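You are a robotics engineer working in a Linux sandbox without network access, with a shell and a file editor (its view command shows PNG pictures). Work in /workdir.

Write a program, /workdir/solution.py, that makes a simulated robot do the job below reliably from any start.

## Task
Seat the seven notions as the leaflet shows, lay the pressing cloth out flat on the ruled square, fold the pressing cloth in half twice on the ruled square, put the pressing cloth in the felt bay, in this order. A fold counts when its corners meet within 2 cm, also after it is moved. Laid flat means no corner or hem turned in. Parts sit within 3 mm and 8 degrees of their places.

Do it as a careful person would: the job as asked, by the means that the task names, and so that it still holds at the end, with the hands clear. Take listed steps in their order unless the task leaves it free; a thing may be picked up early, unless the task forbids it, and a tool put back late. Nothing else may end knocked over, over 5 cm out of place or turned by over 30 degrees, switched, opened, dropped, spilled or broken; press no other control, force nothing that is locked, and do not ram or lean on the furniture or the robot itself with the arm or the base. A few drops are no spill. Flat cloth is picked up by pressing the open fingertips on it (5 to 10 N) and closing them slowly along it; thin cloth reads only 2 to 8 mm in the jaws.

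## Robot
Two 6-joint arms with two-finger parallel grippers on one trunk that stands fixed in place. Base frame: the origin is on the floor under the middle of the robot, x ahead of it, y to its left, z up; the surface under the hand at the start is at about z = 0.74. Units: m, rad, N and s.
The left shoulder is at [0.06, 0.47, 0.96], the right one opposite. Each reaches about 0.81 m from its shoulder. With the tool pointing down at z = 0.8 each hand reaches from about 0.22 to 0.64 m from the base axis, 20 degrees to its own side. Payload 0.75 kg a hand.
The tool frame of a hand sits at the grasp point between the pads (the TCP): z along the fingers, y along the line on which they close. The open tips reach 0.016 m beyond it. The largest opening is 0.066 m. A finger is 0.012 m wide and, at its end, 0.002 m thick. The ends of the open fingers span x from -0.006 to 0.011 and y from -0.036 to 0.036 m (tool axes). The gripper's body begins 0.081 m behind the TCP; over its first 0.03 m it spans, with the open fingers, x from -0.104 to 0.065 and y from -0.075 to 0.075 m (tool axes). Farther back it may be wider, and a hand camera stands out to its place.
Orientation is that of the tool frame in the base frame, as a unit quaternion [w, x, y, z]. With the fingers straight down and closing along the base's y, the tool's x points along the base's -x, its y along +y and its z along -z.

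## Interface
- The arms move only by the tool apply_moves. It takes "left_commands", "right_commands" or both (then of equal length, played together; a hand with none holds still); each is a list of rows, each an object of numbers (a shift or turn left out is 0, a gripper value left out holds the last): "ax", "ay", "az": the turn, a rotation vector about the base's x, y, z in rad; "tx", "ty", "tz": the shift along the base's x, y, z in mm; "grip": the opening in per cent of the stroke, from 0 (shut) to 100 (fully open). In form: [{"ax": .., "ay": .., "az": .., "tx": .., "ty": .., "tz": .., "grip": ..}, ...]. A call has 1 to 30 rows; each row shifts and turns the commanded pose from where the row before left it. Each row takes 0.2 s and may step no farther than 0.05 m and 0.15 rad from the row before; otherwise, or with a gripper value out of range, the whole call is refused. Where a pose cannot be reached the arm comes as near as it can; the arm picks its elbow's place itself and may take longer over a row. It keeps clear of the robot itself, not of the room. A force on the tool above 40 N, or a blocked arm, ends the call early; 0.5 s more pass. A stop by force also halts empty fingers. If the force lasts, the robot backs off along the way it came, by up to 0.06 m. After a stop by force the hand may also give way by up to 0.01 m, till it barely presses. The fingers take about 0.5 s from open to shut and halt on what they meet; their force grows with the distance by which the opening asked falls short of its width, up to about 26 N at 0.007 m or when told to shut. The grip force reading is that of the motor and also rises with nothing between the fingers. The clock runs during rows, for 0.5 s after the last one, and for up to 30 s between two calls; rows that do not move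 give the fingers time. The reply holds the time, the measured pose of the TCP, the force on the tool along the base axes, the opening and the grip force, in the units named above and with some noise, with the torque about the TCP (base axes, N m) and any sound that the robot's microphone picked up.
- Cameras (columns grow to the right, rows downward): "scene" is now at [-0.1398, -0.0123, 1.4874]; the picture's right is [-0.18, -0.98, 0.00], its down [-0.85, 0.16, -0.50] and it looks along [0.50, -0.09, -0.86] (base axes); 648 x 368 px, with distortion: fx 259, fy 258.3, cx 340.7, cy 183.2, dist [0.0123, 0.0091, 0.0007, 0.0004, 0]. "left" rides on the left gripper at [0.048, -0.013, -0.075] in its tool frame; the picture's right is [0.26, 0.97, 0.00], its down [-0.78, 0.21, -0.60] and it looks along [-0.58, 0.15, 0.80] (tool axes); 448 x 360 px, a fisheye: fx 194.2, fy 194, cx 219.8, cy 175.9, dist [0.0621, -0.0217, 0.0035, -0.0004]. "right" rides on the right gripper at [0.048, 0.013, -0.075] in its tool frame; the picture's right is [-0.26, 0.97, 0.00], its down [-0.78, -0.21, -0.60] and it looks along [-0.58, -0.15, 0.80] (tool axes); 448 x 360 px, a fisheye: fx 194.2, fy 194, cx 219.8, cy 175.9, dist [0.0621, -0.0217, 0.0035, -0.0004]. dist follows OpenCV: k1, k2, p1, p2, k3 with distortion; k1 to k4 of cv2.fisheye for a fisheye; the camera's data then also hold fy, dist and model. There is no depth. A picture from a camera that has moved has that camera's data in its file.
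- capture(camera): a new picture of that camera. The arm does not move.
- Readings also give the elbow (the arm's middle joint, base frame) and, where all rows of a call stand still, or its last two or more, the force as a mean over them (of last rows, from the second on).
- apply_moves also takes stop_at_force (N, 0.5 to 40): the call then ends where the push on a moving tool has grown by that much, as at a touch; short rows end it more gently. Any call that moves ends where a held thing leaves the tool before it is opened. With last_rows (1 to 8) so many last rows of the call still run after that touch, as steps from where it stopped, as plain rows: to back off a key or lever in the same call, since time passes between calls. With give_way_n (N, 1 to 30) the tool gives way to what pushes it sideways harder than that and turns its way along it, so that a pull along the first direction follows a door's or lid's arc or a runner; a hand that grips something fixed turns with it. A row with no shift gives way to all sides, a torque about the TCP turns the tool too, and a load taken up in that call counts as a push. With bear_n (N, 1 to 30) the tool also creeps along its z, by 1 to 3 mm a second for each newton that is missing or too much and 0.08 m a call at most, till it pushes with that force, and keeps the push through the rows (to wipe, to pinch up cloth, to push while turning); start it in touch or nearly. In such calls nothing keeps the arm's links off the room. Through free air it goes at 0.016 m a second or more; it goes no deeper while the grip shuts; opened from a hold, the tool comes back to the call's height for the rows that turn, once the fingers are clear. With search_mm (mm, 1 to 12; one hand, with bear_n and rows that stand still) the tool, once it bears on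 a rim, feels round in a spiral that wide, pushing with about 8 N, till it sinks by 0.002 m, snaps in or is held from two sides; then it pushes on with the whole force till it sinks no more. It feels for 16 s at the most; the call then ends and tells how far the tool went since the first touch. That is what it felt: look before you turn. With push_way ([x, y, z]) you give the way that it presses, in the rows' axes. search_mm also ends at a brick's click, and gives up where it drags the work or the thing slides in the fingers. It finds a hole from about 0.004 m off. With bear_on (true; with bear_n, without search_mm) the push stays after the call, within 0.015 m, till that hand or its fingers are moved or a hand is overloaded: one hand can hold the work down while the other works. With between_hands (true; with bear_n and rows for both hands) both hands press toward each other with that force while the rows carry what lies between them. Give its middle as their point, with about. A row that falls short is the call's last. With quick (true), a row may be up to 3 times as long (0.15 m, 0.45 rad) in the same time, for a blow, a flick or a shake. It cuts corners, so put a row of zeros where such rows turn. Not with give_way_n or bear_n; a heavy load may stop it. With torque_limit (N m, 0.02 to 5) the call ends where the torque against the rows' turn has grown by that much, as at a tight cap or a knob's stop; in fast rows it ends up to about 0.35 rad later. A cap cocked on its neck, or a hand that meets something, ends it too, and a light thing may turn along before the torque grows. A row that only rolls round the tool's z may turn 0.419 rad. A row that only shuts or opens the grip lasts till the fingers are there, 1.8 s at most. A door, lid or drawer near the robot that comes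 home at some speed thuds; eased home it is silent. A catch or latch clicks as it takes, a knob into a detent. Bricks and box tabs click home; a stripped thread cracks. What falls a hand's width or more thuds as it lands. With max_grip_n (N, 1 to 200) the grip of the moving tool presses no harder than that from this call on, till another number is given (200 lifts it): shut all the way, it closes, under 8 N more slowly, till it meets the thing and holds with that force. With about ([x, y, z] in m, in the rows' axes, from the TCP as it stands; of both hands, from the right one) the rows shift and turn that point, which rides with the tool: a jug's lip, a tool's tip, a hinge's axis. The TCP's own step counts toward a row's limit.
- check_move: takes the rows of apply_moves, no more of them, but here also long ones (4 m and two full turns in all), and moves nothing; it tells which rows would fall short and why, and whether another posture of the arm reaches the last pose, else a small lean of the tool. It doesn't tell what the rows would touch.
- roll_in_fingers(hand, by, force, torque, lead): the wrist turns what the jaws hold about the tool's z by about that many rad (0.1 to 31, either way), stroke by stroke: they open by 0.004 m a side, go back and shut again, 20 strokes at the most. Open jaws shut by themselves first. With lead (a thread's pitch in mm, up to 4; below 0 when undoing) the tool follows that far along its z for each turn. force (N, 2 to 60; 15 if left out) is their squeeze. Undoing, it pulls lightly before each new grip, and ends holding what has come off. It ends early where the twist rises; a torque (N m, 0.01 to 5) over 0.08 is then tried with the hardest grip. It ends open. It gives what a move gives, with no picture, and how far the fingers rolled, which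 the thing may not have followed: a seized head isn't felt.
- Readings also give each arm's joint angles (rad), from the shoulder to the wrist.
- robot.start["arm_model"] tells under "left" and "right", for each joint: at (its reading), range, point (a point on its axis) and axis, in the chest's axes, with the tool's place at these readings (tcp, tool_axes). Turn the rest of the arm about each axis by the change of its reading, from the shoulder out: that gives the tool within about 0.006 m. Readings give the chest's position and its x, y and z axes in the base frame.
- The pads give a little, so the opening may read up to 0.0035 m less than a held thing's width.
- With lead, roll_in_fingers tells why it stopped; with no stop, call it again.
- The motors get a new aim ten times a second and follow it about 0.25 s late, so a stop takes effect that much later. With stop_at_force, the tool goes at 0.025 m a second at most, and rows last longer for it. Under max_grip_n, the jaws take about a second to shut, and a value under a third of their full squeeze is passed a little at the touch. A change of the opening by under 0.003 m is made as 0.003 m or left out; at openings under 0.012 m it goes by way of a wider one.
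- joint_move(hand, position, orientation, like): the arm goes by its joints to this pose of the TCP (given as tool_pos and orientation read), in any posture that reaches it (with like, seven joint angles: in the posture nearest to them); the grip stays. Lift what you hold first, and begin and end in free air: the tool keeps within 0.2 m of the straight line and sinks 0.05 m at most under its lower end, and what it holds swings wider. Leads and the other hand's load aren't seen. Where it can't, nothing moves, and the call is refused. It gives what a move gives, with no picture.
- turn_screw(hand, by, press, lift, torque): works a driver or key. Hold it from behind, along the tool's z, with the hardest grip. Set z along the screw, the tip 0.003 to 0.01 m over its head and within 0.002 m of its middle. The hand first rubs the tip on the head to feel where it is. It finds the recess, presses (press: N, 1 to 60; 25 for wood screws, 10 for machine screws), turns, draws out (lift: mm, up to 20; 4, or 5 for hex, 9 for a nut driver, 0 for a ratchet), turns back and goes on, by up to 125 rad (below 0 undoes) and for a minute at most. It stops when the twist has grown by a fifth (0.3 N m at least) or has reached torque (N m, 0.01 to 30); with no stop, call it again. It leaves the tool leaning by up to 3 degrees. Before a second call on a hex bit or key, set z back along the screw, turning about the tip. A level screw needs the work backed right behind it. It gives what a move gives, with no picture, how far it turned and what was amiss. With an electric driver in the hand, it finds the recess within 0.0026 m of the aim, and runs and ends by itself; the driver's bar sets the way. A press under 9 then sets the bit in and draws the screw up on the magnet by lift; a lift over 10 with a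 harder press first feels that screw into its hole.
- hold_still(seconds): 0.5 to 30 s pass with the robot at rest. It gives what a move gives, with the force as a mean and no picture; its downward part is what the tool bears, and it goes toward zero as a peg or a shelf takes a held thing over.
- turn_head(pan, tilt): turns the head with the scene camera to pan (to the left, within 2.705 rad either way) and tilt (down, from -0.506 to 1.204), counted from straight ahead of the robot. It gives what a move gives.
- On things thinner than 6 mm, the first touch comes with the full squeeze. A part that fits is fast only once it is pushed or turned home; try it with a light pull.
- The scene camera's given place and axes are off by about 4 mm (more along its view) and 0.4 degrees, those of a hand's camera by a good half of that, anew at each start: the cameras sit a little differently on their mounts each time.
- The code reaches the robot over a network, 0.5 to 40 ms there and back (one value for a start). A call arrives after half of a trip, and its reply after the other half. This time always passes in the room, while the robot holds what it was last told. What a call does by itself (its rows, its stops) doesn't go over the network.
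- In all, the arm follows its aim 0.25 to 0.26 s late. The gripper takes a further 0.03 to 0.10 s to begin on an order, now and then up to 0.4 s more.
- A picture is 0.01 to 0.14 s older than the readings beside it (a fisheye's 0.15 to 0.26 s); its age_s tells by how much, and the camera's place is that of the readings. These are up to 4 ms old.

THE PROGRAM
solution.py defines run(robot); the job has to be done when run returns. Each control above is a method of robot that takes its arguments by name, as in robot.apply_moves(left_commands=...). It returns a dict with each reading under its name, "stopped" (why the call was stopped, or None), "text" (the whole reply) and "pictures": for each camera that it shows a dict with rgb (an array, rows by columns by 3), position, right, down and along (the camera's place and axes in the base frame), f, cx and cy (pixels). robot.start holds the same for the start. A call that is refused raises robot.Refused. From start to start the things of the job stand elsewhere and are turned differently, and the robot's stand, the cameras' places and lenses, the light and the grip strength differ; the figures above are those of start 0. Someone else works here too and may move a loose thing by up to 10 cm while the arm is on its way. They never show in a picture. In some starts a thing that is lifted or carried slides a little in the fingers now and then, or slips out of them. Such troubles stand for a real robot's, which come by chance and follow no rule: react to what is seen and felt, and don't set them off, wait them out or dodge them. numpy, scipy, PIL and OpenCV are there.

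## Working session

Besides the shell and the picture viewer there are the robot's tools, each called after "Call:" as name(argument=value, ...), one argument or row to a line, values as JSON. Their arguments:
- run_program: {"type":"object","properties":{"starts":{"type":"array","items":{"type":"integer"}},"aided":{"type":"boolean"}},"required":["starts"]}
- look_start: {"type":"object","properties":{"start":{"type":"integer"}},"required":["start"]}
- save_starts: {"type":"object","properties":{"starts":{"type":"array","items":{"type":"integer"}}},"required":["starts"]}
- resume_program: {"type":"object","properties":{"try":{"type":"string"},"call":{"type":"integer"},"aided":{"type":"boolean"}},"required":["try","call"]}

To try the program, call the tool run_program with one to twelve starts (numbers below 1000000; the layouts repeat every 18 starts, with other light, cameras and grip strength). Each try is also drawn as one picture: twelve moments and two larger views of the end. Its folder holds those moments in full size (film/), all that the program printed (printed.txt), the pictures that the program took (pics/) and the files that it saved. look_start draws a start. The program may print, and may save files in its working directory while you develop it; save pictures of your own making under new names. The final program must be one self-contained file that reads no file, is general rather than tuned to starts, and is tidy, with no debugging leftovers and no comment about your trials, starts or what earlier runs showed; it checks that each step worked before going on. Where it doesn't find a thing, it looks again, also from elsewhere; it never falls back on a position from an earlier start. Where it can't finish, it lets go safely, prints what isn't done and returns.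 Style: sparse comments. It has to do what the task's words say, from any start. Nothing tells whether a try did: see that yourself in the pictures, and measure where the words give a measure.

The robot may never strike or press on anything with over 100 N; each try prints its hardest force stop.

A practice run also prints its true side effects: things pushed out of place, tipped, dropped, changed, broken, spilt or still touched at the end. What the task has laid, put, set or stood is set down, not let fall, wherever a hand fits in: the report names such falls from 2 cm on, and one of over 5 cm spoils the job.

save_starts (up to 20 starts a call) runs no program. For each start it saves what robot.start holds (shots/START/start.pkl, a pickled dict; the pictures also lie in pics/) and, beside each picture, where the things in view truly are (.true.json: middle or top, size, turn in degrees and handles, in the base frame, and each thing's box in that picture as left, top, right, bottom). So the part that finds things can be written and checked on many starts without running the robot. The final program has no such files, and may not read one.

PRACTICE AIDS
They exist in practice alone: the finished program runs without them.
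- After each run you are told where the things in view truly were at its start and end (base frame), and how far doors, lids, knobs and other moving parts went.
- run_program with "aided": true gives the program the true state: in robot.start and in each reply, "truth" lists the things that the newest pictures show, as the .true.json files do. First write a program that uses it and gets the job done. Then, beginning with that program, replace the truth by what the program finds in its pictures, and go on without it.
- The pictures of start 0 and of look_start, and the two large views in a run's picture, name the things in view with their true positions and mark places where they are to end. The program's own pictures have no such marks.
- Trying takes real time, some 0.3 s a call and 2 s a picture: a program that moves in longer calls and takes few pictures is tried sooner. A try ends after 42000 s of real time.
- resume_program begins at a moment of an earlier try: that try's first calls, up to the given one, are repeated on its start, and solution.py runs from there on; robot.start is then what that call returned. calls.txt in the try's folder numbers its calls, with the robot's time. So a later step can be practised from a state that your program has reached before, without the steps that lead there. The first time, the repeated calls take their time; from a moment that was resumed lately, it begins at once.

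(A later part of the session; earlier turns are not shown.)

View /workdir/view/a.png

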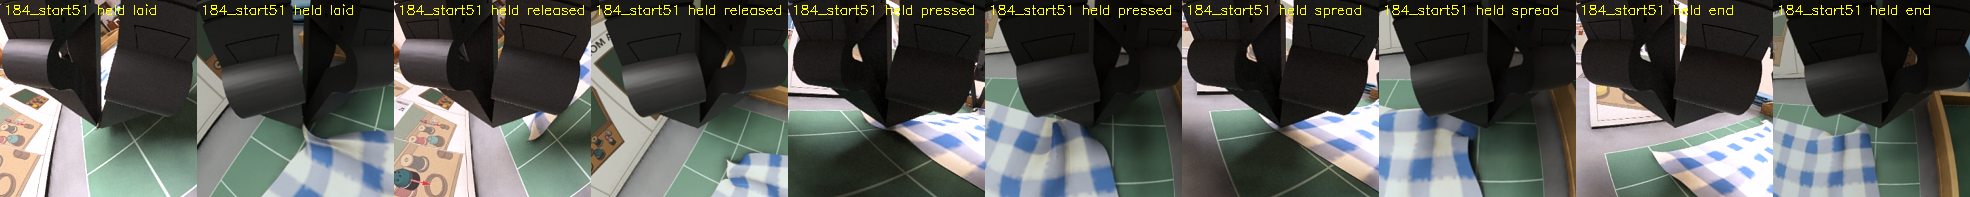

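```bash
cd /workdir; cat > e84.py <<'E'
def st(tag):
    T=1e3*RIG.mat.local(own(RIG)); n=lambda v:length(v[...,:2]).round()
    BRIEF.append(f"{SPY.n} {tag} {str(T.round().astype(int).tolist()).replace(' ','')} sides {n(T-np.roll(T,-1,0))} diag {n(T[:2]-T[2:])} {SPY.truth['pressing cloth']['lies_open']}")
def body(robot):
    rig,L,R=resume(robot)
    for act in Q['acts']+'.':
        cl=survey(rig); c=cl.sheet(); LOG[-1].update(tag='held s'); mark(rig,act); st(act); k=close_look(rig,R,c[2]); LOG[-1].update(tag='held '+act,spot=k.p+0.03*k.inward); BRIEF[-1]+=f' short {1e3*k.short:.0f} {1e6*k.missing:.0f} p {mm(k.p)} tip {mm(k.tip)}'
        ahead=lengthwise(c); left=np.cross(UP,ahead)
        if act=='S':
            ends={L:c[3].tip,R:k.tip}; slack=CLOTH-length(ends[L]-ends[R])
            draw_along(rig,{a:[fingertip(a,at_height(p-0.012*ahead+a.side*left*(-0.01+t*(slack+0.004 if a is R else 0.003)),TABLE)) for t in np.linspace(0,1,10)] for a,p in ends.items()})
        if act=='I':
            put_finger(rig,L,at_height(c[3].p-0.02*ahead-0.04*left,TABLE),10.0)
            a,b=(at_height(k.tip-0.015*ahead+d*left,TABLE) for d in (0.06,-0.025))
            put_finger(rig,R,a,Q['load']); stroke(rig,R,[a,b],Q['load'],0.005); lift(rig,L,R)
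E
./p.sh e84.py 182_start51 'Q=dict(acts="SI",load=3)'
```

```text
(no output)
```

Call:
resume_program(
  try="182_start51",
  call=126,
  aided=true,
)

```text
start 51: the program ran to its end; ended at 297 s after 36 calls; force stops 0; side effects: none; picture: runs/185_start51/film.png
truly, at the start (base frame, m): blue cotton reel middle [0.278, 0.15, 0.764], turned 31.0 degrees; red cotton reel middle [0.398, 0.274, 0.764], turned 117.0 degrees; black cotton reel middle [0.455, 0.068, 0.76], turned 137.0 degrees; tailors thimble middle [0.401, 0.071, 0.755], turned 141.0 degrees; round tape measure middle [0.256, 0.274, 0.755], turned 7.0 degrees; little pincushion middle [0.371, 0.196, 0.763], turned 99.0 degrees; chalk pen middle [0.309, 0.085, 0.776], turned -94.0 degrees; pressing cloth middle [0.52, 0.241, 0.756], its own corners [[0.473, 0.346, 0.741], [0.46, 0.2, 0.74], [0.578, 0.187, 0.741], [0.589, 0.336, 0.741]], 30% lying open; ruled square top [0.4, -0.18, 0.74], turned -90.0 degrees; felt bay top [0.475, -0.515, 0.748], turned -90.0 degrees; pink notions tray middle [0.325, 0.165, 0.746], turned -90.0 degrees; leaflet middle [0.726, -0.188, 0.873], turned -89.0 degrees
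truly, at the end (base frame, m): blue cotton reel middle [0.278, 0.15, 0.764], turned 31.0 degrees; red cotton reel middle [0.398, 0.274, 0.764], turned 116.0 degrees; black cotton reel middle [0.438, 0.028, 0.76], turned 67.0 degrees; tailors thimble middle [0.4, 0.071, 0.755], turned 141.0 degrees; round tape measure middle [0.256, 0.274, 0.755], turned 6.0 degrees; little pincushion middle [0.371, 0.196, 0.763], turned 99.0 degrees; chalk pen middle [0.308, 0.085, 0.776], turned -94.0 degrees; pressing cloth middle [0.436, -0.248, 0.742], its own corners [[0.629, -0.148, 0.746], [0.35, -0.078, 0.758], [0.255, -0.348, 0.741], [0.537, -0.382, 0.741]], 94% lying open; ruled square top [0.4, -0.18, 0.74], turned -90.0 degrees; felt bay top [0.475, -0.515, 0.748], turned -90.0 degrees; wooden fitting tray middle [0.41, -0.515, 0.758], turned -90.0 degrees; folded blue t-shirt middle [0.705, -0.57, 0.771], turned -89.0 degrees; folded blue t-shirt middle [0.715, -0.566, 0.75], turned -91.0 degrees; leaflet middle [0.726, -0.188, 0.873], turned -89.0 degrees; pink notions tray middle [0.324, 0.165, 0.746], turned -90.0 degrees
4 S [[162,145,6],[-127,127,17],[-139,-158,1],[153,-129,1]] sides [289. 285. 293. 274.] diag [427. 379.] 0.97 short -0 52 p [142, -146, 1] tip [149, -139, 1]
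19 I [[171,132,6],[-118,123,18],[-138,-163,1],[152,-144,1]] sides [289. 287. 290. 277.] diag [427. 380.] 0.97 short 1 16 p [145, -157, 1] tip [147, -153, 1]
33 . [[229,33,6],[-50,102,18],[-144,-169,1],[138,-201,1]] sides [288. 286. 284. 251.] diag [424. 357.] 0.94 short 0 0 p [145, -267, 1] tip [145, -267, 1]
```

```bash
cd /workdir; python3 tr2.py 185_start51 held 6 1.05
```

```text
(no output)
```

View /workdir/view/a.png

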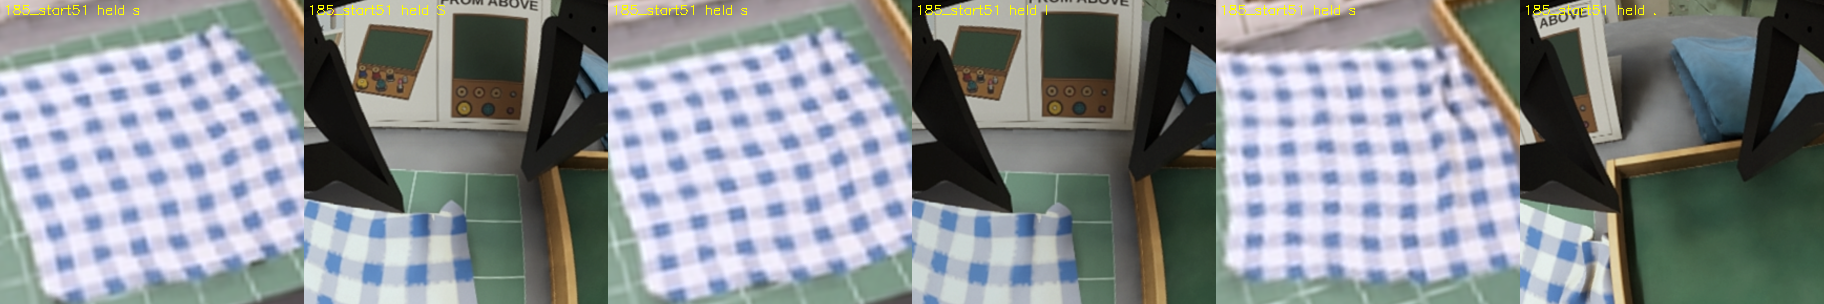

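```bash
cd /workdir; cat dev.py | head -40; cat > t_pin.py <<'E'
from dev import *
f=lambda a:str(np.round(a).astype(int).tolist()).replace(' ','')
n=lambda v:np.linalg.norm(v[...,:2],axis=-1)
out=[]
for d in sorted(sum([glob.glob(f'runs/{r}_*') for r in sys.argv[1].split(',')],[])):
    L=open(d+'/log.txt').read().split('\n'); F=None; P={}; cnt={'right':0,'left':0}
    for i,l in enumerate(L):
        m=re.match(r'(\d+) pinch (\w+) \[(.*?)\] yaw (\S+) lean (\S+) drift \[(.*?)\] w (\S+) (\w+)',l)
        if m: P[m[2]]=m; cnt[m[2]]+=1
        if re.match(r'== call \d+ t \S+ (flat|hang)',l):
            F=np.array(eval(L[i+1].split(' top')[0])); break
    if F is None or 'hang' in l: continue
    s=''
    for side in ('right',):
        m=P[side]; v=[v for v in views(d[5:]) if v.tag.startswith(side[0].upper()+' corner_near') and v.call<int(m[1])][-1]
        p=v.mat(np.array(m[3].split(),float)/1e3); c=ClothMap(v,v.mat,0.001).corners(p,0.05)[0]
        T=np.array(v.truth['pressing cloth']['own_corners'])+v.mat.p-v.truth['ruled square']['top']; k=np.argmin(length(T-p))
        h=unit(c.hems); uv=np.linalg.solve(h[:,:2].T,(p-T[k])[:2])
        s+=f" c{k} n{cnt[side]} uv {f(1e3*uv)} in {np.degrees(bearing(c.inward)):.0f} dyaw {wrap(np.radians(float(m[4]))-bearing(c.inward),np.pi)*57.3:.0f} lean {m[5]} drift {f(np.array(m[6].split(),float))} w {m[7]}"
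    S=n(F-np.roll(F,-1,0)); out.append((S[2]+S[3],f'{d[5:8]} {d[14:]} {f(S[2:])}{s}'))
for _,s in sorted(out): print(s)
E
python3 t_pin.py 167,177,182
```

```text
import glob, pickle, json, sys
def source(parts=None):
    return "\n\n".join(open(f).read() for f in sorted(glob.glob('/workdir/src/*.py')) if parts is None or f.split('/')[-1][0] in parts)
exec(compile(source(),'merged','exec'))
open('/workdir/view/merged.py','w').write(source())
from mont import montage
np.set_printoptions(precision=4,suppress=True,linewidth=170)
def loadpic(f):
    p=json.load(open(f[:-4]+'.json')); p['rgb']=cv2.imread(f)[:,:,::-1].copy(); return p
def show(f,rgb): cv2.imwrite('/workdir/view/'+f+'.png',np.ascontiguousarray(np.clip(rgb,0,255).astype(np.uint8)[:,:,::-1]))
def truth(s):
    t={}
    for c in ['scene','left','right']:
        for th in json.load(open(f'/workdir/shots/{s}/pics/000_{c}.true.json'))['things']: t[th['name']]=th
    return t
def shot(s): return pickle.load(open(f'/workdir/shots/{s}/start.pkl','rb'))
def qR(q): return Rotation.from_quat([q[1],q[2],q[3],q[0]]).as_matrix()
def big(rgb,S): return cv2.resize(np.clip(rgb,0,255).astype(np.uint8),None,fx=S,fy=S,interpolation=cv2.INTER_CUBIC)
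def dots(im,uv,S,col=(255,0,0),r=1):
    for u in np.reshape(uv,(-1,2)):
        if np.all(abs(u)<5000): cv2.circle(im,tuple((((u+0.5)*S-0.5)*16).astype(int)),int(r*16),col,-1,cv2.LINE_AA,4)
def views(run):
    L,S=pickle.load(open((glob.glob(f'/workdir/runs/{run}/log.pkl')+glob.glob(f'/workdir/runs/{run}*/log.pkl'))[0],'rb')); out=[]
    for d in L:
        v=View.__new__(View); v.opening=OPENING; v.rgb=cv2.imdecode(np.frombuffer(d['jpg'],np.uint8),1).astype(np.float32)/d.get('scale',1); v.pose=Pose(d['p'],d['R'])
        for k in d:
            if k not in ('p','R','jpg'): setattr(v,k,d[k])
        if 'mount' in d: v.mount=Pose(*d['mount'])
        v.mat=Pose(*d['mat']) if d.get('mat') else Pose(*S[max(S)]['mat']) if S else None
        out.append(v)
    return out
def topview(v,xs,ys,cell,z=TABLE): return Plan(xs,ys,cell,z).draw(v)[::-1,::-1].copy()
def label(im,t):
    im=np.ascontiguousarray(np.clip(im,0,255).astype(np.uint8)); cv2.putText(im,str(t),(3,14),0,0.45,(255,255,0),1); return im
def upright(v): return v.rgb[::-1,::-1] if v.fisheye else v.rgb
def zoom(v,c,half=0.04,n=240):
    z=unit(c-v.pose.p); x=unit(np.cross(z,UP)); y=np.cross(z,x)
    g=np.linspace(-half,half,n); pts=c+g[None,:,None]*x+g[:,None,None]*y
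    return np.clip(cv2.remap(v.rgb,v.project(pts).astype(np.float32),None,cv2.INTER_CUBIC),0,255).astype(np.uint8), pts
def tpos(v,n,key='centre'): return np.array(v.truth[n][key])+v.mat.p-v.truth['ruled square']['top']
182 37 [291,268] c3 n1 uv [13,13] in -129 dyaw -0 lean 15 drift [-3,1,17] w 0.0014
177 43 [289,270] c3 n1 uv [14,14] in -137 dyaw 0 lean 11 drift [-1,-1,12] w 0.0017
177 49 [288,275] c3 n1 uv [13,14] in -134 dyaw 0 lean 4 drift [5,-3,19] w 0.0018
182 51 [293,274] c3 n1 uv [15,13] in -170 dyaw -0 lean 0 drift [2,-3,17] w 0.0014
177 51 [284,289] c3 n1 uv [13,14] in -154 dyaw 0 lean 11 drift [1,-3,15] w 0.0018
167 48 [293,281] c3 n1 uv [13,14] in -142 dyaw -0 lean 0 drift [-2,1,18] w 0.0016
177 39 [297,280] c3 n1 uv [13,14] in -139 dyaw 2 lean 4 drift [-3,5,17] w 0.0016
182 49 [281,297] c3 n1 uv [13,14] in -146 dyaw 0 lean 11 drift [6,-2,22] w 0.0016
177 46 [296,285] c3 n1 uv [14,14] in -141 dyaw -0 lean 4 drift [-3,0,11] w 0.0018
167 53 [296,287] c3 n1 uv [15,13] in -138 dyaw -0 lean 15 drift [-2,-7,11] w 0.0016
177 42 [295,288] c3 n1 uv [14,14] in -144 dyaw -0 lean 11 drift [0,-1,20] w 0.0022
182 45 [297,287] c3 n1 uv [13,14] in -151 dyaw 0 lean 8 drift [-2,2,14] w 0.0018
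182 48 [296,289] c3 n1 uv [13,13] in -164 dyaw 0 lean 11 drift [-2,3,15] w 0.0016
182 44 [291,294] c3 n1 uv [13,15] in -140 dyaw -0 lean 0 drift [-2,3,16] w 0.0019
167 50 [296,290] c3 n1 uv [14,14] in -133 dyaw -0 lean 4 drift [-1,6,19] w 0.0016
177 50 [296,291] c3 n1 uv [14,14] in -142 dyaw 0 lean 0 drift [-3,0,16] w 0.0016
167 38 [297,290] c3 n1 uv [13,15] in -145 dyaw -0 lean 19 drift [-5,1,9] w 0.0016
167 39 [296,291] c3 n1 uv [13,13] in -132 dyaw -1 lean 4 drift [-7,2,8] w 0.0016
177 38 [295,293] c3 n1 uv [14,13] in -122 dyaw 0 lean 19 drift [1,-7,13] w 0.0012
167 40 [296,292] c3 n1 uv [14,14] in -117 dyaw 0 lean 19 drift [-8,1,8] w 0.0017
167 49 [298,291] c3 n1 uv [14,13] in -132 dyaw 0 lean 4 drift [-7,3,17] w 0.0018
182 39 [295,294] c3 n1 uv [14,14] in -144 dyaw -0 lean 4 drift [-2,-4,15] w 0.0016
167 51 [294,295] c3 n1 uv [14,14] in -144 dyaw -0 lean 0 drift [-3,3,20] w 0.0016
167 42 [294,297] c3 n1 uv [14,14] in -145 dyaw -0 lean 11 drift [1,2,21] w 0.0016
182 43 [298,293] c3 n1 uv [14,14] in -151 dyaw 0 lean 19 drift [-3,-2,16] w 0.0017
177 45 [295,296] c3 n1 uv [14,14] in -134 dyaw 0 lean 8 drift [-2,-2,16] w 0.0018
177 41 [297,294] c3 n1 uv [13,14] in -140 dyaw -0 lean 15 drift [-5,1,9] w 0.0017
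177 44 [299,293] c3 n1 uv [13,14] in -142 dyaw -0 lean 0 drift [0,-2,18] w 0.0019
167 46 [299,294] c3 n1 uv [14,13] in -138 dyaw -0 lean 8 drift [-3,0,12] w 0.0019
182 50 [297,296] c3 n1 uv [14,13] in -145 dyaw -0 lean 0 drift [4,0,22] w 0.0014
177 53 [298,295] c3 n1 uv [14,13] in -140 dyaw 0 lean 15 drift [-6,-1,10] w 0.0017
182 52 [299,294] c3 n1 uv [13,14] in -150 dyaw 0 lean 8 drift [-6,2,11] w 0.002
182 40 [299,295] c3 n1 uv [14,14] in -124 dyaw 0 lean 19 drift [-6,1,11] w 0.0017
167 45 [299,295] c3 n1 uv [13,15] in -135 dyaw -0 lean 8 drift [-1,-4,13] w 0.0018
182 47 [297,298] c3 n1 uv [13,14] in -143 dyaw 0 lean 30 drift [0,-2,18] w 0.0017
```

```bash
cd /workdir; python3 t_diag.py 177; cat >> e84.py <<'E'
        if act=='T':
            put_finger(rig,L,at_height(c[3].p-0.02*ahead-0.06*left,TABLE),12.0)
            a=at_height(k.tip-Q['a']*ahead+Q['b']*left,TABLE); b=a-0.032*left
            pose=fingertip(R,a); press(rig,{R:pose},{R:0.0},8); keep('held p',rig.look(R)); _scene(rig); st('pressed'); BRIEF[-1]+=str([mm(tip_of(x)) for x in rig.arms])
            stroke(rig,R,[a,b],8,0.005);  keep('held d',rig.look(R)); _scene(rig); st('drawn'); BRIEF[-1]+=str([mm(tip_of(x)) for x in rig.arms]); lift(rig,L,R)
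E
./p.sh e84.py 182_start51 'Q=dict(acts="T",a=0.01,b=0.0)'; cat sp.py
```

```text
177 38 sides [288,286,295,293] diag [407,415] z [12,14,1,1] f1 [3,-2] [-2,-6] [299,295] end [[-3,-4,-7],[-8,-8,0],[-8,-9,-2]]
177 41 sides [289,289,297,294] diag [412,415] z [9,15,1,1] f1 [2,1] [-1,-4] [299,294] end [[-2,-3,-2],[3,-6,10],[6,5,4]]
177 42 sides [292,292,295,288] diag [414,412] z [10,15,1,9] f1 [4,1] [-2,3] [292,295] end [[-1,-5,-4],[4,-11,0],[4,-2,3]]
177 43 sides [291,293,289,270] diag [423,384] z [9,15,1,1] f1 [6,11] [8,11] [297,298] end [[-4,-11,-5],[17,-15,2],[16,-7,1]]
177 44 sides [284,275,299,293] diag [422,390] z [4,4,1,1] f1 [7,8] [1,6] [294,292] end 
177 46 sides [294,295,294,289] diag [418,411] z [8,3,5,4] f1 [3,6] [-1,4] [294,292] end 
177 49 sides [293,289,296,296] diag [412,418] z [5,13,6,3] f1 [4,1] [-1,-3] [301,297] end [[-2,-7,-4],[0,-18,9],[1,-6,2]]
177 51 sides [287,297,284,289] diag [426,392] z [10,14,1,1] f1 [3,10] [-6,15] [292,297] end 
177 53 sides [289,286,298,295] diag [411,415] z [11,14,1,1] f1 [6,-1] [-1,-3] [300,298] end [[-6,0,-3],[1,-5,2],[-5,7,4]]
from dev import *
ims=[label(zoom(v,v.spot,float(sys.argv[2]),int(sys.argv[3]))[0],r+' '+v.tag[5:]) for r in sys.argv[1].split(',') for v in views(r) if hasattr(v,'spot')]
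show('a',montage(ims,int(sys.argv[4]),1.0))
```

Call:
resume_program(
  try="182_start51",
  call=126,
  aided=true,
)

```text
start 51: the program ran to its end; ended at 269 s after 27 calls; force stops 0; side effects: none; picture: runs/186_start51/film.png
truly, at the start (base frame, m): blue cotton reel middle [0.278, 0.15, 0.764], turned 31.0 degrees; red cotton reel middle [0.398, 0.274, 0.764], turned 117.0 degrees; black cotton reel middle [0.455, 0.068, 0.76], turned 137.0 degrees; tailors thimble middle [0.401, 0.071, 0.755], turned 141.0 degrees; round tape measure middle [0.256, 0.274, 0.755], turned 7.0 degrees; little pincushion middle [0.371, 0.196, 0.763], turned 99.0 degrees; chalk pen middle [0.309, 0.085, 0.776], turned -94.0 degrees; pressing cloth middle [0.52, 0.241, 0.756], its own corners [[0.473, 0.346, 0.741], [0.46, 0.2, 0.74], [0.578, 0.187, 0.741], [0.589, 0.336, 0.741]], 30% lying open; ruled square top [0.4, -0.18, 0.74], turned -90.0 degrees; felt bay top [0.475, -0.515, 0.748], turned -90.0 degrees; pink notions tray middle [0.325, 0.165, 0.746], turned -90.0 degrees; leaflet middle [0.726, -0.188, 0.873], turned -89.0 degrees
truly, at the end (base frame, m): blue cotton reel middle [0.278, 0.15, 0.764], turned 31.0 degrees; red cotton reel middle [0.398, 0.274, 0.764], turned 116.0 degrees; black cotton reel middle [0.435, 0.033, 0.76], turned 66.0 degrees; tailors thimble middle [0.4, 0.071, 0.755], turned 141.0 degrees; round tape measure middle [0.256, 0.274, 0.755], turned 6.0 degrees; little pincushion middle [0.371, 0.196, 0.763], turned 99.0 degrees; chalk pen middle [0.308, 0.085, 0.776], turned -94.0 degrees; pressing cloth middle [0.421, -0.213, 0.742], its own corners [[0.589, -0.073, 0.746], [0.301, -0.063, 0.758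], [0.261, -0.346, 0.741], [0.556, -0.347, 0.741]], 97% lying open; ruled square top [0.4, -0.18, 0.74], turned -90.0 degrees; felt bay top [0.475, -0.515, 0.748], turned -90.0 degrees; wooden fitting tray middle [0.41, -0.515, 0.758], turned -90.0 degrees; folded blue t-shirt middle [0.705, -0.57, 0.771], turned -89.0 degrees; folded blue t-shirt middle [0.715, -0.566, 0.75], turned -91.0 degrees; leaflet middle [0.726, -0.188, 0.873], turned -89.0 degrees; pink notions tray middle [0.324, 0.165, 0.746], turned -90.0 degrees
4 T [[162,145,6],[-127,127,17],[-139,-158,1],[153,-129,1]] sides [289. 285. 293. 274.] diag [427. 379.] 0.97 short -0 50 p [142, -146, 1] tip [150, -138, 1]
16 pressed [[162,145,6],[-127,127,17],[-139,-158,1],[154,-128,0]] sides [289. 285. 294. 273.] diag [427. 379.] 0.97[[142, 89, 43], [141, -139, 2]]
20 drawn [[189,108,6],[-100,118,18],[-138,-167,1],[158,-167,0]] sides [288. 287. 296. 277.] diag [427. 384.] 0.98[[141, 89, 43], [145, -177, 2]]
24 . [[189,108,6],[-100,117,18],[-138,-167,1],[157,-166,1]] sides [288. 286. 295. 276.] diag [427. 382.] 0.97 short -7 32 p [131, -180, 1] tip [149, -174, 1]
```

```bash
cd /workdir; cat > zc.py <<'E'
from dev import *
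# zc.py RUNS tagregex corner half px cols
ims=[]
for r in sys.argv[1].split(','):
    for v in views(r):
        if v.fisheye and re.search(sys.argv[2],v.tag):
            C=np.array(v.truth['pressing cloth']['own_corners'])+v.mat.p-v.truth['ruled square']['top']; k=int(sys.argv[3])
            ims.append(label(zoom(v,at_height(C[k]+0.02*unit(C.mean(0)-C[k]),TABLE),float(sys.argv[4]),int(sys.argv[5]))[0],r[-2:]+' '+v.tag))
show('a',montage(ims,int(sys.argv[6]),1.0))
E
python3 zc.py 186_start51 held 3 0.05 330 4
```

```text
(no output)
```

View /workdir/view/a.png

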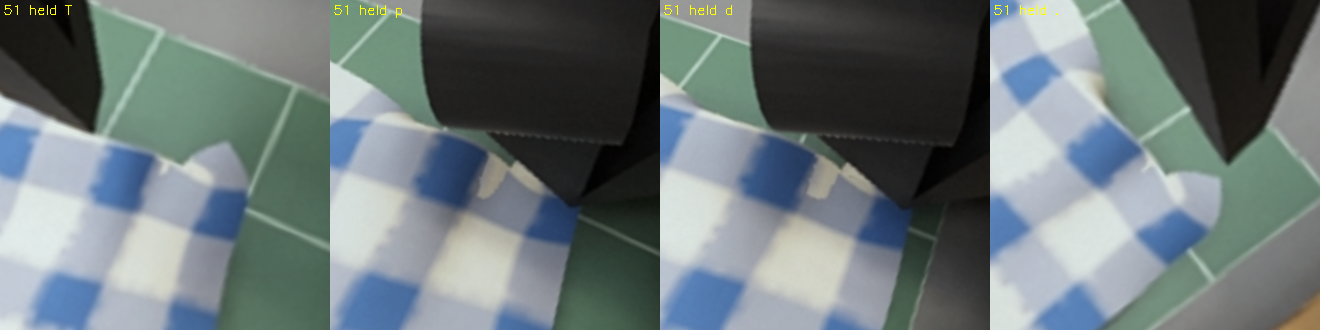

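```bash
cd /workdir; cat >> e84.py <<'E'
        if act=='R':
            a=at_height(k.tip-Q['a']*ahead+Q['b']*left,TABLE); W=np.linspace(Q['w'],OPENING,8)
            at=lambda w:touching(a+left*(Q['w']-w/2),bearing(ahead),0.2)
            press(rig,{R:at(W[0])},{R:W[0]},10); keep('held p',rig.look(R)); _scene(rig); st('pressed'); BRIEF[-1]+=str([mm(tip_of(x)) for x in rig.arms])
            rig.play({R:[at(w) for w in W]},{R:W},10);  keep('held d',rig.look(R)); _scene(rig); st('drawn'); BRIEF[-1]+=str([mm(tip_of(x)) for x in rig.arms]); lift(rig,R)
E
./p.sh e84.py 182_start51 'Q=dict(acts="R",a=0.012,b=0.0,w=0.04)'
```

```text
(no output)
```

Call:
resume_program(
  try="182_start51",
  call=126,
  aided=true,
)

```text
start 51: the program ran to its end; ended at 261 s after 25 calls; force stops 0; side effects: none; picture: runs/187_start51/film.png
truly, at the start (base frame, m): blue cotton reel middle [0.278, 0.15, 0.764], turned 31.0 degrees; red cotton reel middle [0.398, 0.274, 0.764], turned 117.0 degrees; black cotton reel middle [0.455, 0.068, 0.76], turned 137.0 degrees; tailors thimble middle [0.401, 0.071, 0.755], turned 141.0 degrees; round tape measure middle [0.256, 0.274, 0.755], turned 7.0 degrees; little pincushion middle [0.371, 0.196, 0.763], turned 99.0 degrees; chalk pen middle [0.309, 0.085, 0.776], turned -94.0 degrees; pressing cloth middle [0.52, 0.241, 0.756], its own corners [[0.473, 0.346, 0.741], [0.46, 0.2, 0.74], [0.578, 0.187, 0.741], [0.589, 0.336, 0.741]], 30% lying open; ruled square top [0.4, -0.18, 0.74], turned -90.0 degrees; felt bay top [0.475, -0.515, 0.748], turned -90.0 degrees; pink notions tray middle [0.325, 0.165, 0.746], turned -90.0 degrees; leaflet middle [0.726, -0.188, 0.873], turned -89.0 degrees
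truly, at the end (base frame, m): blue cotton reel middle [0.278, 0.15, 0.764], turned 31.0 degrees; red cotton reel middle [0.398, 0.274, 0.764], turned 116.0 degrees; black cotton reel middle [0.435, 0.033, 0.76], turned 66.0 degrees; tailors thimble middle [0.4, 0.071, 0.755], turned 141.0 degrees; round tape measure middle [0.256, 0.274, 0.755], turned 6.0 degrees; little pincushion middle [0.371, 0.196, 0.763], turned 99.0 degrees; chalk pen middle [0.308, 0.085, 0.776], turned -94.0 degrees; pressing cloth middle [0.411, -0.194, 0.742], its own corners [[0.569, -0.044, 0.746], [0.281, -0.053, 0.758], [0.262, -0.339, 0.741], [0.552, -0.319, 0.741]], 96% lying open; ruled square top [0.4, -0.18, 0.74], turned -90.0 degrees; felt bay top [0.475, -0.515, 0.748], turned -90.0 degrees; leaflet middle [0.726, -0.188, 0.873], turned -89.0 degrees; wooden fitting tray middle [0.41, -0.515, 0.758], turned -90.0 degrees; folded blue t-shirt middle [0.705, -0.57, 0.771], turned -89.0 degrees; folded blue t-shirt middle [0.715, -0.566, 0.75], turned -91.0 degrees; pink notions tray middle [0.324, 0.165, 0.746], turned -90.0 degrees
4 R [[162,145,6],[-127,127,17],[-139,-158,1],[153,-129,1]] sides [289. 285. 293. 274.] diag [427. 379.] 0.97 short -0 45 p [142, -146, 1] tip [150, -138, 1]
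14 pressed [[163,143,6],[-127,126,17],[-136,-160,1],[148,-132,1]] sides [290. 286. 285. 276.] diag [426. 377.] 0.97[[-74, 678, 267], [138, -117, 3]]
18 drawn [[168,137,6],[-120,126,18],[-137,-160,1],[151,-139,1]] sides [288. 287. 289. 277.] diag [426. 379.] 0.96[[-74, 678, 267], [138, -141, 3]]
22 . [[168,137,6],[-120,126,18],[-137,-160,1],[153,-138,1]] sides [288. 287. 291. 276.] diag [426. 380.] 0.96 short 0 7 p [144, -153, 1] tip [148, -148, 1]
```

```bash
cd /workdir; python3 zc.py 187_start51 held 3 0.05 330 4
```

```text
(no output)
```

View /workdir/view/a.png

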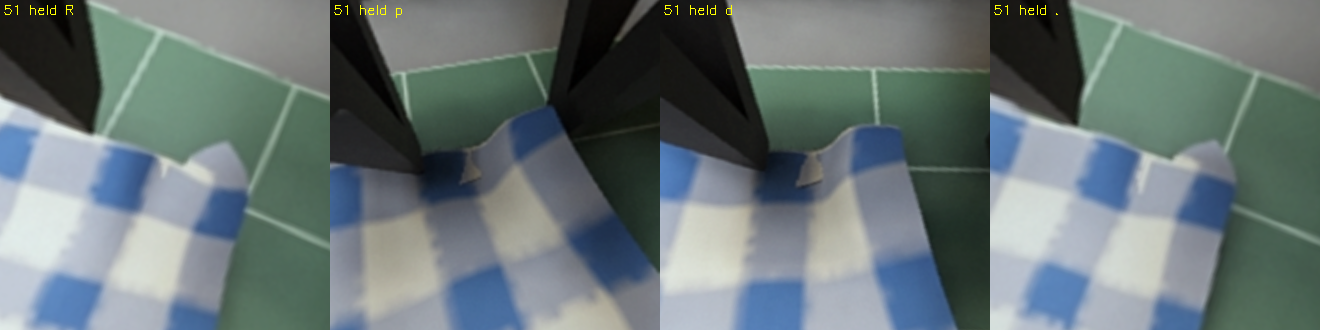

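```bash
cd /workdir; python3 zc.py 182_start51,182_start37,182_start49,182_start47,182_start40 'R corner_near' 3 0.08 300 6; grep -n "" runs/182_start51/calls.txt | sed -n 60,75p | cut -c1-120
```

```text
60:60 103.7 s apply_moves
61:61 104.7 s hold_still
62:62 104.7 s capture
63:63 109.3 s apply_moves
64:64 110.3 s hold_still
65:65 110.3 s capture
66:66 112.3 s apply_moves
67:67 113.2 s apply_moves
68:68 113.9 s apply_moves
69:69 114.7 s apply_moves
70:70 115.4 s apply_moves
71:71 116.9 s apply_moves
72:72 120.0 s apply_moves
73:73 121.9 s apply_moves
74:74 124.9 s apply_moves
75:75 130.1 s apply_moves
```

View /workdir/view/a.png

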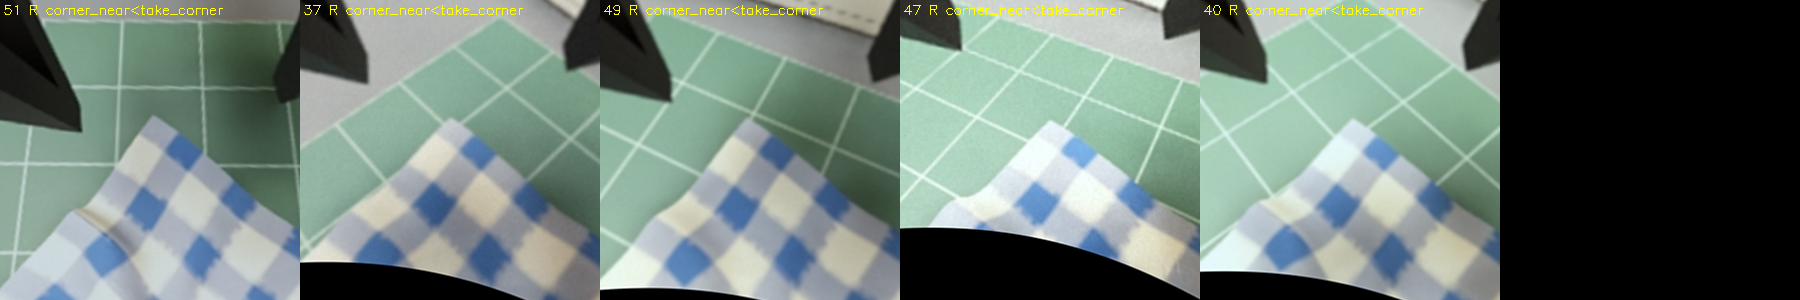

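```bash
cd /workdir; python3 - <<'E'
s=open('e83.py').read()
s=s.replace("way=1; st('laid','lr')","way=1; globals().update(HALF_HOLD=Q['half']); st('taken'); _p=rig.pause\n    def pz(t=0.5):\n        _p(t)\n        if t==1.0: st('hanging'); LOG[-1]['tag']='held hang'\n    rig.pause=pz; lay_out(rig,1); st('laid','r')").replace("'lr'","'r'").replace("st('pressed','r'); ","").replace(" st('spread','r');","")
s+="    c=survey(rig).sheet(); LOG[-1]['tag']='held s'; close_look(rig,R,c[2]); LOG[-1]['tag']='held c'\n"
open('e83.py','w').write(s)
E
./p.sh e83.py 182_start51 'Q=dict(back=0.012,in_=0.008,out=0.016,half=0.143)'
```

```text
(no output)
```

Call:
resume_program(
  try="182_start51",
  call=85,
  aided=true,
)

```text
start 51: the program ran to its end; ended at 143 s after 2 calls; force stops 0; side effects: visit cloth is still touched; picture: runs/188_start51/film.png
truly, at the start (base frame, m): blue cotton reel middle [0.278, 0.15, 0.764], turned 31.0 degrees; red cotton reel middle [0.398, 0.274, 0.764], turned 117.0 degrees; black cotton reel middle [0.455, 0.068, 0.76], turned 137.0 degrees; tailors thimble middle [0.401, 0.071, 0.755], turned 141.0 degrees; round tape measure middle [0.256, 0.274, 0.755], turned 7.0 degrees; little pincushion middle [0.371, 0.196, 0.763], turned 99.0 degrees; chalk pen middle [0.309, 0.085, 0.776], turned -94.0 degrees; pressing cloth middle [0.52, 0.241, 0.756], its own corners [[0.473, 0.346, 0.741], [0.46, 0.2, 0.74], [0.578, 0.187, 0.741], [0.589, 0.336, 0.741]], 30% lying open; ruled square top [0.4, -0.18, 0.74], turned -90.0 degrees; felt bay top [0.475, -0.515, 0.748], turned -90.0 degrees; pink notions tray middle [0.325, 0.165, 0.746], turned -90.0 degrees; leaflet middle [0.726, -0.188, 0.873], turned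 -89.0 degrees
truly, at the end (base frame, m): blue cotton reel middle [0.278, 0.15, 0.764], turned 31.0 degrees; red cotton reel middle [0.398, 0.274, 0.764], turned 117.0 degrees; black cotton reel middle [0.436, 0.032, 0.76], turned 66.0 degrees; tailors thimble middle [0.401, 0.071, 0.755], turned 141.0 degrees; round tape measure middle [0.256, 0.274, 0.755], turned 7.0 degrees; little pincushion middle [0.371, 0.196, 0.763], turned 99.0 degrees; chalk pen middle [0.309, 0.085, 0.776], turned -94.0 degrees; pressing cloth middle [0.356, -0.224, 0.75], its own corners [[0.411, -0.028, 0.764], [0.268, -0.205, 0.741], [0.367, -0.346, 0.741], [0.479, -0.26, 0.789]], 66% lying open; ruled square top [0.4, -0.18, 0.74], turned -90.0 degrees; felt bay top [0.475, -0.515, 0.748], turned -90.0 degrees; pink notions tray middle [0.325, 0.165, 0.746], turned -90.0 degrees; leaflet middle [0.726, -0.188, 0.873], turned -89.0 degrees; wooden fitting tray middle [0.41, -0.515, 0.758], turned -90.0 degrees; folded blue t-shirt middle [0.705, -0.57, 0.771], turned -89.0 degrees; folded blue t-shirt middle [0.715, -0.566, 0.75], turned -91.0 degrees; mending basket middle [0.745, 0.215, 0.767], turned -90.0 degrees
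2 taken [[10, 152, 24], [-132, -26, 1], [-32, -166, 1], [79, -80, 49]] sides [228. 172. 141. 242.] diag [321. 218.] tips [[9, 137, 18], [74, -80, 48]]
body(SPY)
         ~~~~^^^^^
  File "solution.py", line 2661, in body
    rig.pause=pz; lay_out(rig,1); st('laid','r')
                  ~~~~~~~^^^^^^^
  File "solution.py", line 1904, in lay_out
    if not carry_hem(rig, [(x, 0.12, inward, 0.12)]):
           ~~~~~~~~~^^^^^^^^^^^^^^^^^^^^^^^^^^^^^^^^
  File "solution.py", line 1814, in carry_hem
    stations = [held_at(rig, *station) for station in stations]
                ~~~~~~~^^^^^^^^^^^^^^^
  File "solution.py", line 1807, in held_at
    yaw = arm.outward(p) + np.clip(wrap(arm.twist - arm.side * inward - arm.outward(p)), -1.6, 1.6)
                                        ^^^^^^^^^
AttributeError: 'Arm' object has no attribute 'twist'
```

```bash
cd /workdir; python3 tr2.py 188_start51 held 6 1.05
```

```text
Traceback (most recent call last):
  File "/workdir/tr2.py", line 8, in <module>
    show('a',montage(ims,int(sys.argv[3]),1.0))
             ~~~~~~~^^^^^^^^^^^^^^^^^^^^^^^^^^
  File "/workdir/mont.py", line 3, in montage
    h=max(i.shape[0] for i in ims); w=max(i.shape[1] for i in ims)
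ValueError: max() iterable argument is empty
```

View /workdir/view/a.png

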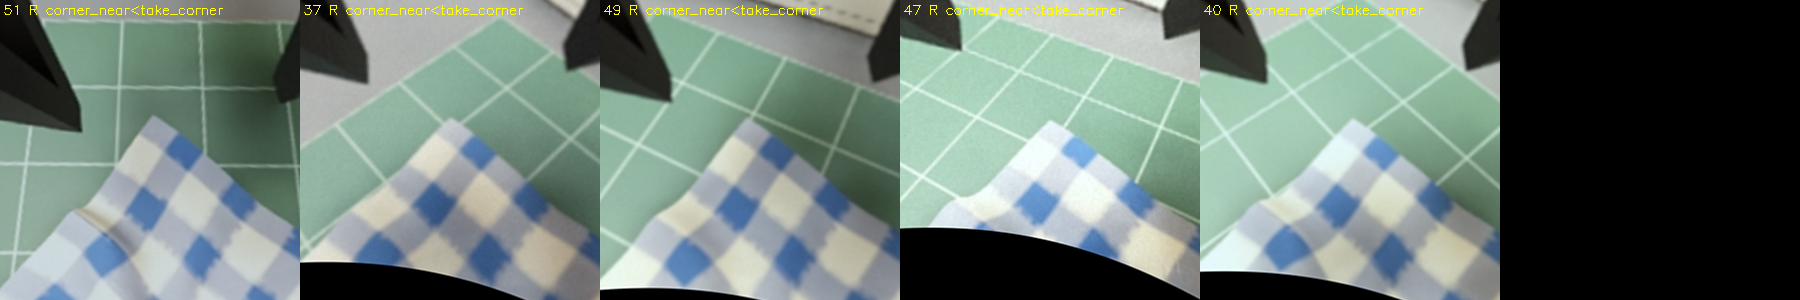

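```bash
cd /workdir; sed -i 's/way=1; globals/way=1; L.twist=R.twist=np.pi; globals/' e83.py; ./p.sh e83.py 182_start51 'Q=dict(back=0.012,in_=0.008,out=0.016,half=0.143)'
```

```text
(no output)
```

Call:
resume_program(
  try="182_start51",
  call=85,
  aided=true,
)

```text
start 51: the program ran to its end; ended at 199 s after 34 calls; force stops 0; side effects: none; picture: runs/189_start51/film.png
truly, at the start (base frame, m): blue cotton reel middle [0.278, 0.15, 0.764], turned 31.0 degrees; red cotton reel middle [0.398, 0.274, 0.764], turned 117.0 degrees; black cotton reel middle [0.455, 0.068, 0.76], turned 137.0 degrees; tailors thimble middle [0.401, 0.071, 0.755], turned 141.0 degrees; round tape measure middle [0.256, 0.274, 0.755], turned 7.0 degrees; little pincushion middle [0.371, 0.196, 0.763], turned 99.0 degrees; chalk pen middle [0.309, 0.085, 0.776], turned -94.0 degrees; pressing cloth middle [0.52, 0.241, 0.756], its own corners [[0.473, 0.346, 0.741], [0.46, 0.2, 0.74], [0.578, 0.187, 0.741], [0.589, 0.336, 0.741]], 30% lying open; ruled square top [0.4, -0.18, 0.74], turned -90.0 degrees; felt bay top [0.475, -0.515, 0.748], turned -90.0 degrees; pink notions tray middle [0.325, 0.165, 0.746], turned -90.0 degrees; leaflet middle [0.726, -0.188, 0.873], turned -89.0 degrees
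truly, at the end (base frame, m): blue cotton reel middle [0.278, 0.15, 0.764], turned 31.0 degrees; red cotton reel middle [0.398, 0.274, 0.764], turned 117.0 degrees; black cotton reel middle [0.455, 0.052, 0.755], turned 111.0 degrees; tailors thimble middle [0.401, 0.071, 0.755], turned 141.0 degrees; round tape measure middle [0.256, 0.274, 0.755], turned 7.0 degrees; little pincushion middle [0.371, 0.196, 0.763], turned 99.0 degrees; chalk pen middle [0.309, 0.085, 0.776], turned -94.0 degrees; pressing cloth middle [0.436, -0.166, 0.743], its own corners [[0.554, -0.016, 0.746], [0.327, -0.041, 0.76], [0.274, -0.297, 0.741], [0.567, -0.29, 0.741]], 87% lying open; ruled square top [0.4, -0.18, 0.74], turned -90.0 degrees; felt bay top [0.475, -0.515, 0.748], turned -90.0 degrees; leaflet middle [0.726, -0.188, 0.873], turned -89.0 degrees; wooden fitting tray middle [0.41, -0.515, 0.758], turned -90.0 degrees; folded blue t-shirt middle [0.705, -0.57, 0.771], turned -89.0 degrees; folded blue t-shirt middle [0.715, -0.566, 0.75], turned -91.0 degrees; pink notions tray middle [0.325, 0.165, 0.746], turned -90.0 degrees
2 taken [[10, 152, 24], [-132, -26, 1], [-32, -166, 1], [79, -80, 49]] sides [228. 172. 141. 242.] diag [321. 218.] tips [[9, 137, 18], [74, -80, 48]]
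6 hanging [[-208, 126, 320], [-205, 109, 82], [-209, -154, 52], [-186, -140, 314]] sides [ 17. 263.  27. 267.] diag [280. 250.] tips [[-200, 127, 309], [-189, -135, 314]]
11 laid [[131, 126, 28], [-78, 128, 20], [-136, -127, 1], [147, -139, 3]] sides [209. 261. 283. 265.] diag [368. 349.] tips [[145, 126, 18], [145, -136, 2]]
17 released [[147, 152, 12], [-77, 130, 20], [-127, -128, 1], [166, -108, 1]] sides [225. 262. 295. 261.] diag [392. 340.] tips [[187, 162, 45], [171, -163, 52]]
28 end [[153, 165, 6], [-74, 139, 20], [-125, -118, 1], [167, -109, 1]] sides [228. 261. 293. 274.] diag [397. 346.] tips [[139, 135, 47], [134, -143, 46]]
```

```bash
cd /workdir; python3 tr2.py 189_start51 held 6 1.05
```

```text
(no output)
```

View /workdir/view/a.png

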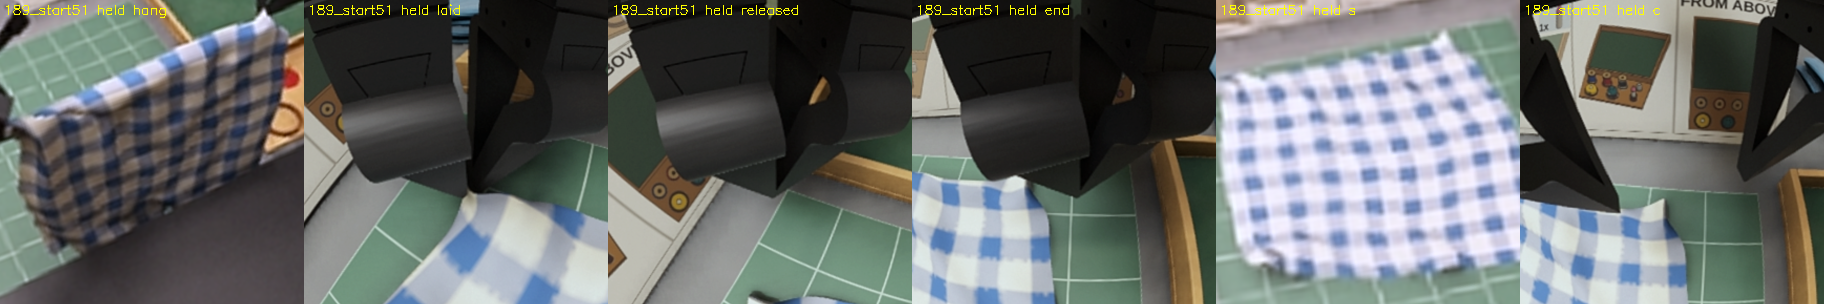

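```bash
cd /workdir; cat >> e84.py <<'E'
        if act=='D':
            put_finger(rig,L,(c[1].p+2*c[3].p+3*c[0].p)/6,10.0)
            way=unit(left-ahead); a=at_height(k.tip+Q['a']*way+Q['b']*left,TABLE); b=a-Q['d']*way
            pose=fingertip(R,a); press(rig,{R:pose},{R:0.0},7); keep('held p',rig.look(R)); _scene(rig); st('pressed'); BRIEF[-1]+=str([mm(tip_of(x)) for x in rig.arms])
            stroke(rig,R,[a,b],7,0.005);  keep('held d',rig.look(R)); _scene(rig); st('drawn'); BRIEF[-1]+=str([mm(tip_of(x)) for x in rig.arms]); lift(rig,L,R)
E
./p.sh e84.py 182_start51 'Q=dict(acts="D",a=0.003,b=0.006,d=0.036)'
```

```text
(no output)
```

Call:
resume_program(
  try="182_start51",
  call=126,
  aided=true,
)

```text
start 51: the program ran to its end; ended at 273 s after 29 calls; force stops 0; side effects: none; picture: runs/190_start51/film.png
truly, at the start (base frame, m): blue cotton reel middle [0.278, 0.15, 0.764], turned 31.0 degrees; red cotton reel middle [0.398, 0.274, 0.764], turned 117.0 degrees; black cotton reel middle [0.455, 0.068, 0.76], turned 137.0 degrees; tailors thimble middle [0.401, 0.071, 0.755], turned 141.0 degrees; round tape measure middle [0.256, 0.274, 0.755], turned 7.0 degrees; little pincushion middle [0.371, 0.196, 0.763], turned 99.0 degrees; chalk pen middle [0.309, 0.085, 0.776], turned -94.0 degrees; pressing cloth middle [0.52, 0.241, 0.756], its own corners [[0.473, 0.346, 0.741], [0.46, 0.2, 0.74], [0.578, 0.187, 0.741], [0.589, 0.336, 0.741]], 30% lying open; ruled square top [0.4, -0.18, 0.74], turned -90.0 degrees; felt bay top [0.475, -0.515, 0.748], turned -90.0 degrees; pink notions tray middle [0.325, 0.165, 0.746], turned -90.0 degrees; leaflet middle [0.726, -0.188, 0.873], turned -89.0 degrees
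truly, at the end (base frame, m): blue cotton reel middle [0.278, 0.15, 0.764], turned 31.0 degrees; red cotton reel middle [0.398, 0.274, 0.764], turned 116.0 degrees; black cotton reel middle [0.435, 0.033, 0.76], turned 66.0 degrees; tailors thimble middle [0.4, 0.071, 0.755], turned 141.0 degrees; round tape measure middle [0.256, 0.274, 0.755], turned 6.0 degrees; little pincushion middle [0.371, 0.196, 0.763], turned 99.0 degrees; chalk pen middle [0.308, 0.085, 0.776], turned -94.0 degrees; pressing cloth middle [0.425, -0.201, 0.742], its own corners [[0.568, -0.053, 0.746], [0.281, -0.067, 0.757], [0.289, -0.343, 0.741], [0.575, -0.32, 0.747]], 92% lying open; ruled square top [0.4, -0.18, 0.74], turned -90.0 degrees; felt bay top [0.475, -0.515, 0.748], turned -90.0 degrees; leaflet middle [0.726, -0.188, 0.873], turned -89.0 degrees; wooden fitting tray middle [0.41, -0.515, 0.758], turned -90.0 degrees; folded blue t-shirt middle [0.705, -0.57, 0.771], turned -89.0 degrees; folded blue t-shirt middle [0.715, -0.566, 0.75], turned -91.0 degrees; pink notions tray middle [0.324, 0.165, 0.746], turned -90.0 degrees
4 D [[162,145,6],[-127,127,17],[-139,-158,1],[153,-129,1]] sides [289. 285. 293. 274.] diag [427. 379.] 0.97 short -1 47 p [142, -146, 1] tip [150, -138, 1]
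18 pressed [[162,145,6],[-127,127,17],[-139,-158,1],[155,-127,0]] sides [289. 285. 295. 272.] diag [427. 379.] 0.97[[-34, 90, 2], [148, -129, 1]]
22 drawn [[167,129,6],[-124,114,18],[-111,-159,1],[186,-151,0]] sides [292. 274. 297. 281.] diag [401. 408.] 0.93[[-34, 90, 2], [179, -152, 1]]
26 . [[167,128,6],[-119,112,17],[-110,-163,1],[176,-139,7]] sides [287. 276. 287. 267.] diag [402. 388.] 0.92 short -8 26 p [156, -156, 1] tip [171, -151, 1]
```

```bash
cd /workdir; python3 zc.py $(ls runs | tail -1) held 3 0.05 300 4
```

```text
(no output)
```

View /workdir/view/a.png

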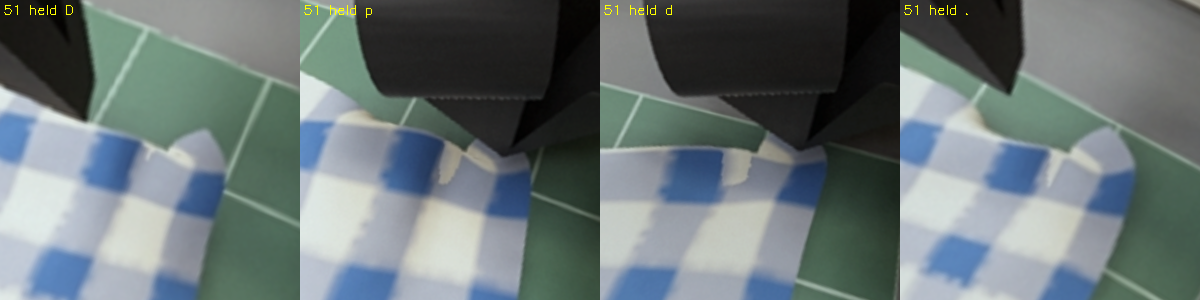

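```bash
cd /workdir; cat > e85.py <<'E'
def st(tag):
    keep('state '+tag,_scene(RIG)); T=1e3*RIG.mat.local(own(RIG)); n=lambda v:length(v[...,:2]).round()
    BRIEF.append(f"{SPY.n} {tag} sides {n(T-np.roll(T,-1,0))} diag {n(T[:2]-T[2:])} z {T[:,2].round()} c3-tip {(T[3]-mm(tip_of(RIG.right))).round()} w {RIG.right.width}")
_cp=corner_pose
def corner_pose(arm,corner,solids):
    if arm.name=='left': return _cp(arm,corner,solids)
    u,v=(turn(UP*s*np.pi/4)@corner.inward for s in (-1,1))
    return pinch_pose(arm,at_height(corner.p+1e-3*((Q['u']+2)*u+(Q['v']+2)*v),TABLE),bearing(corner.inward)+np.radians(Q['yaw']),0.05,solids,0.1)
_pin2=pinch
def pinch(rig,poses,width):
    if rig.right not in poses: return _pin2(rig,poses,width)
    gather(rig,poses,Q['w']/1e3,Q.get('load',7)); rig.move({a:a.pose.shifted(UP*0.02) for a in poses},0.008); st('pinched'); keep('held p',rig.look(rig.right)); return holds_cloth(rig.right)
def body(robot):
    rig,L,R=resume(robot); globals().update(HALF_HOLD=Q.get('half',125)/1e3)
    ok=hang_and_lay(rig); c=survey(rig).sheet(); LOG[-1]['tag']='held s'; st(f'end {ok}'); mark(rig,'end'); close_look(rig,R,c[2]); LOG[-1]['tag']='held c'
E
./p.sh e85.py 182_start51 'Q=dict(u=27,v=27,yaw=0,w=50,half=116)'
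```

```text
(no output)
```

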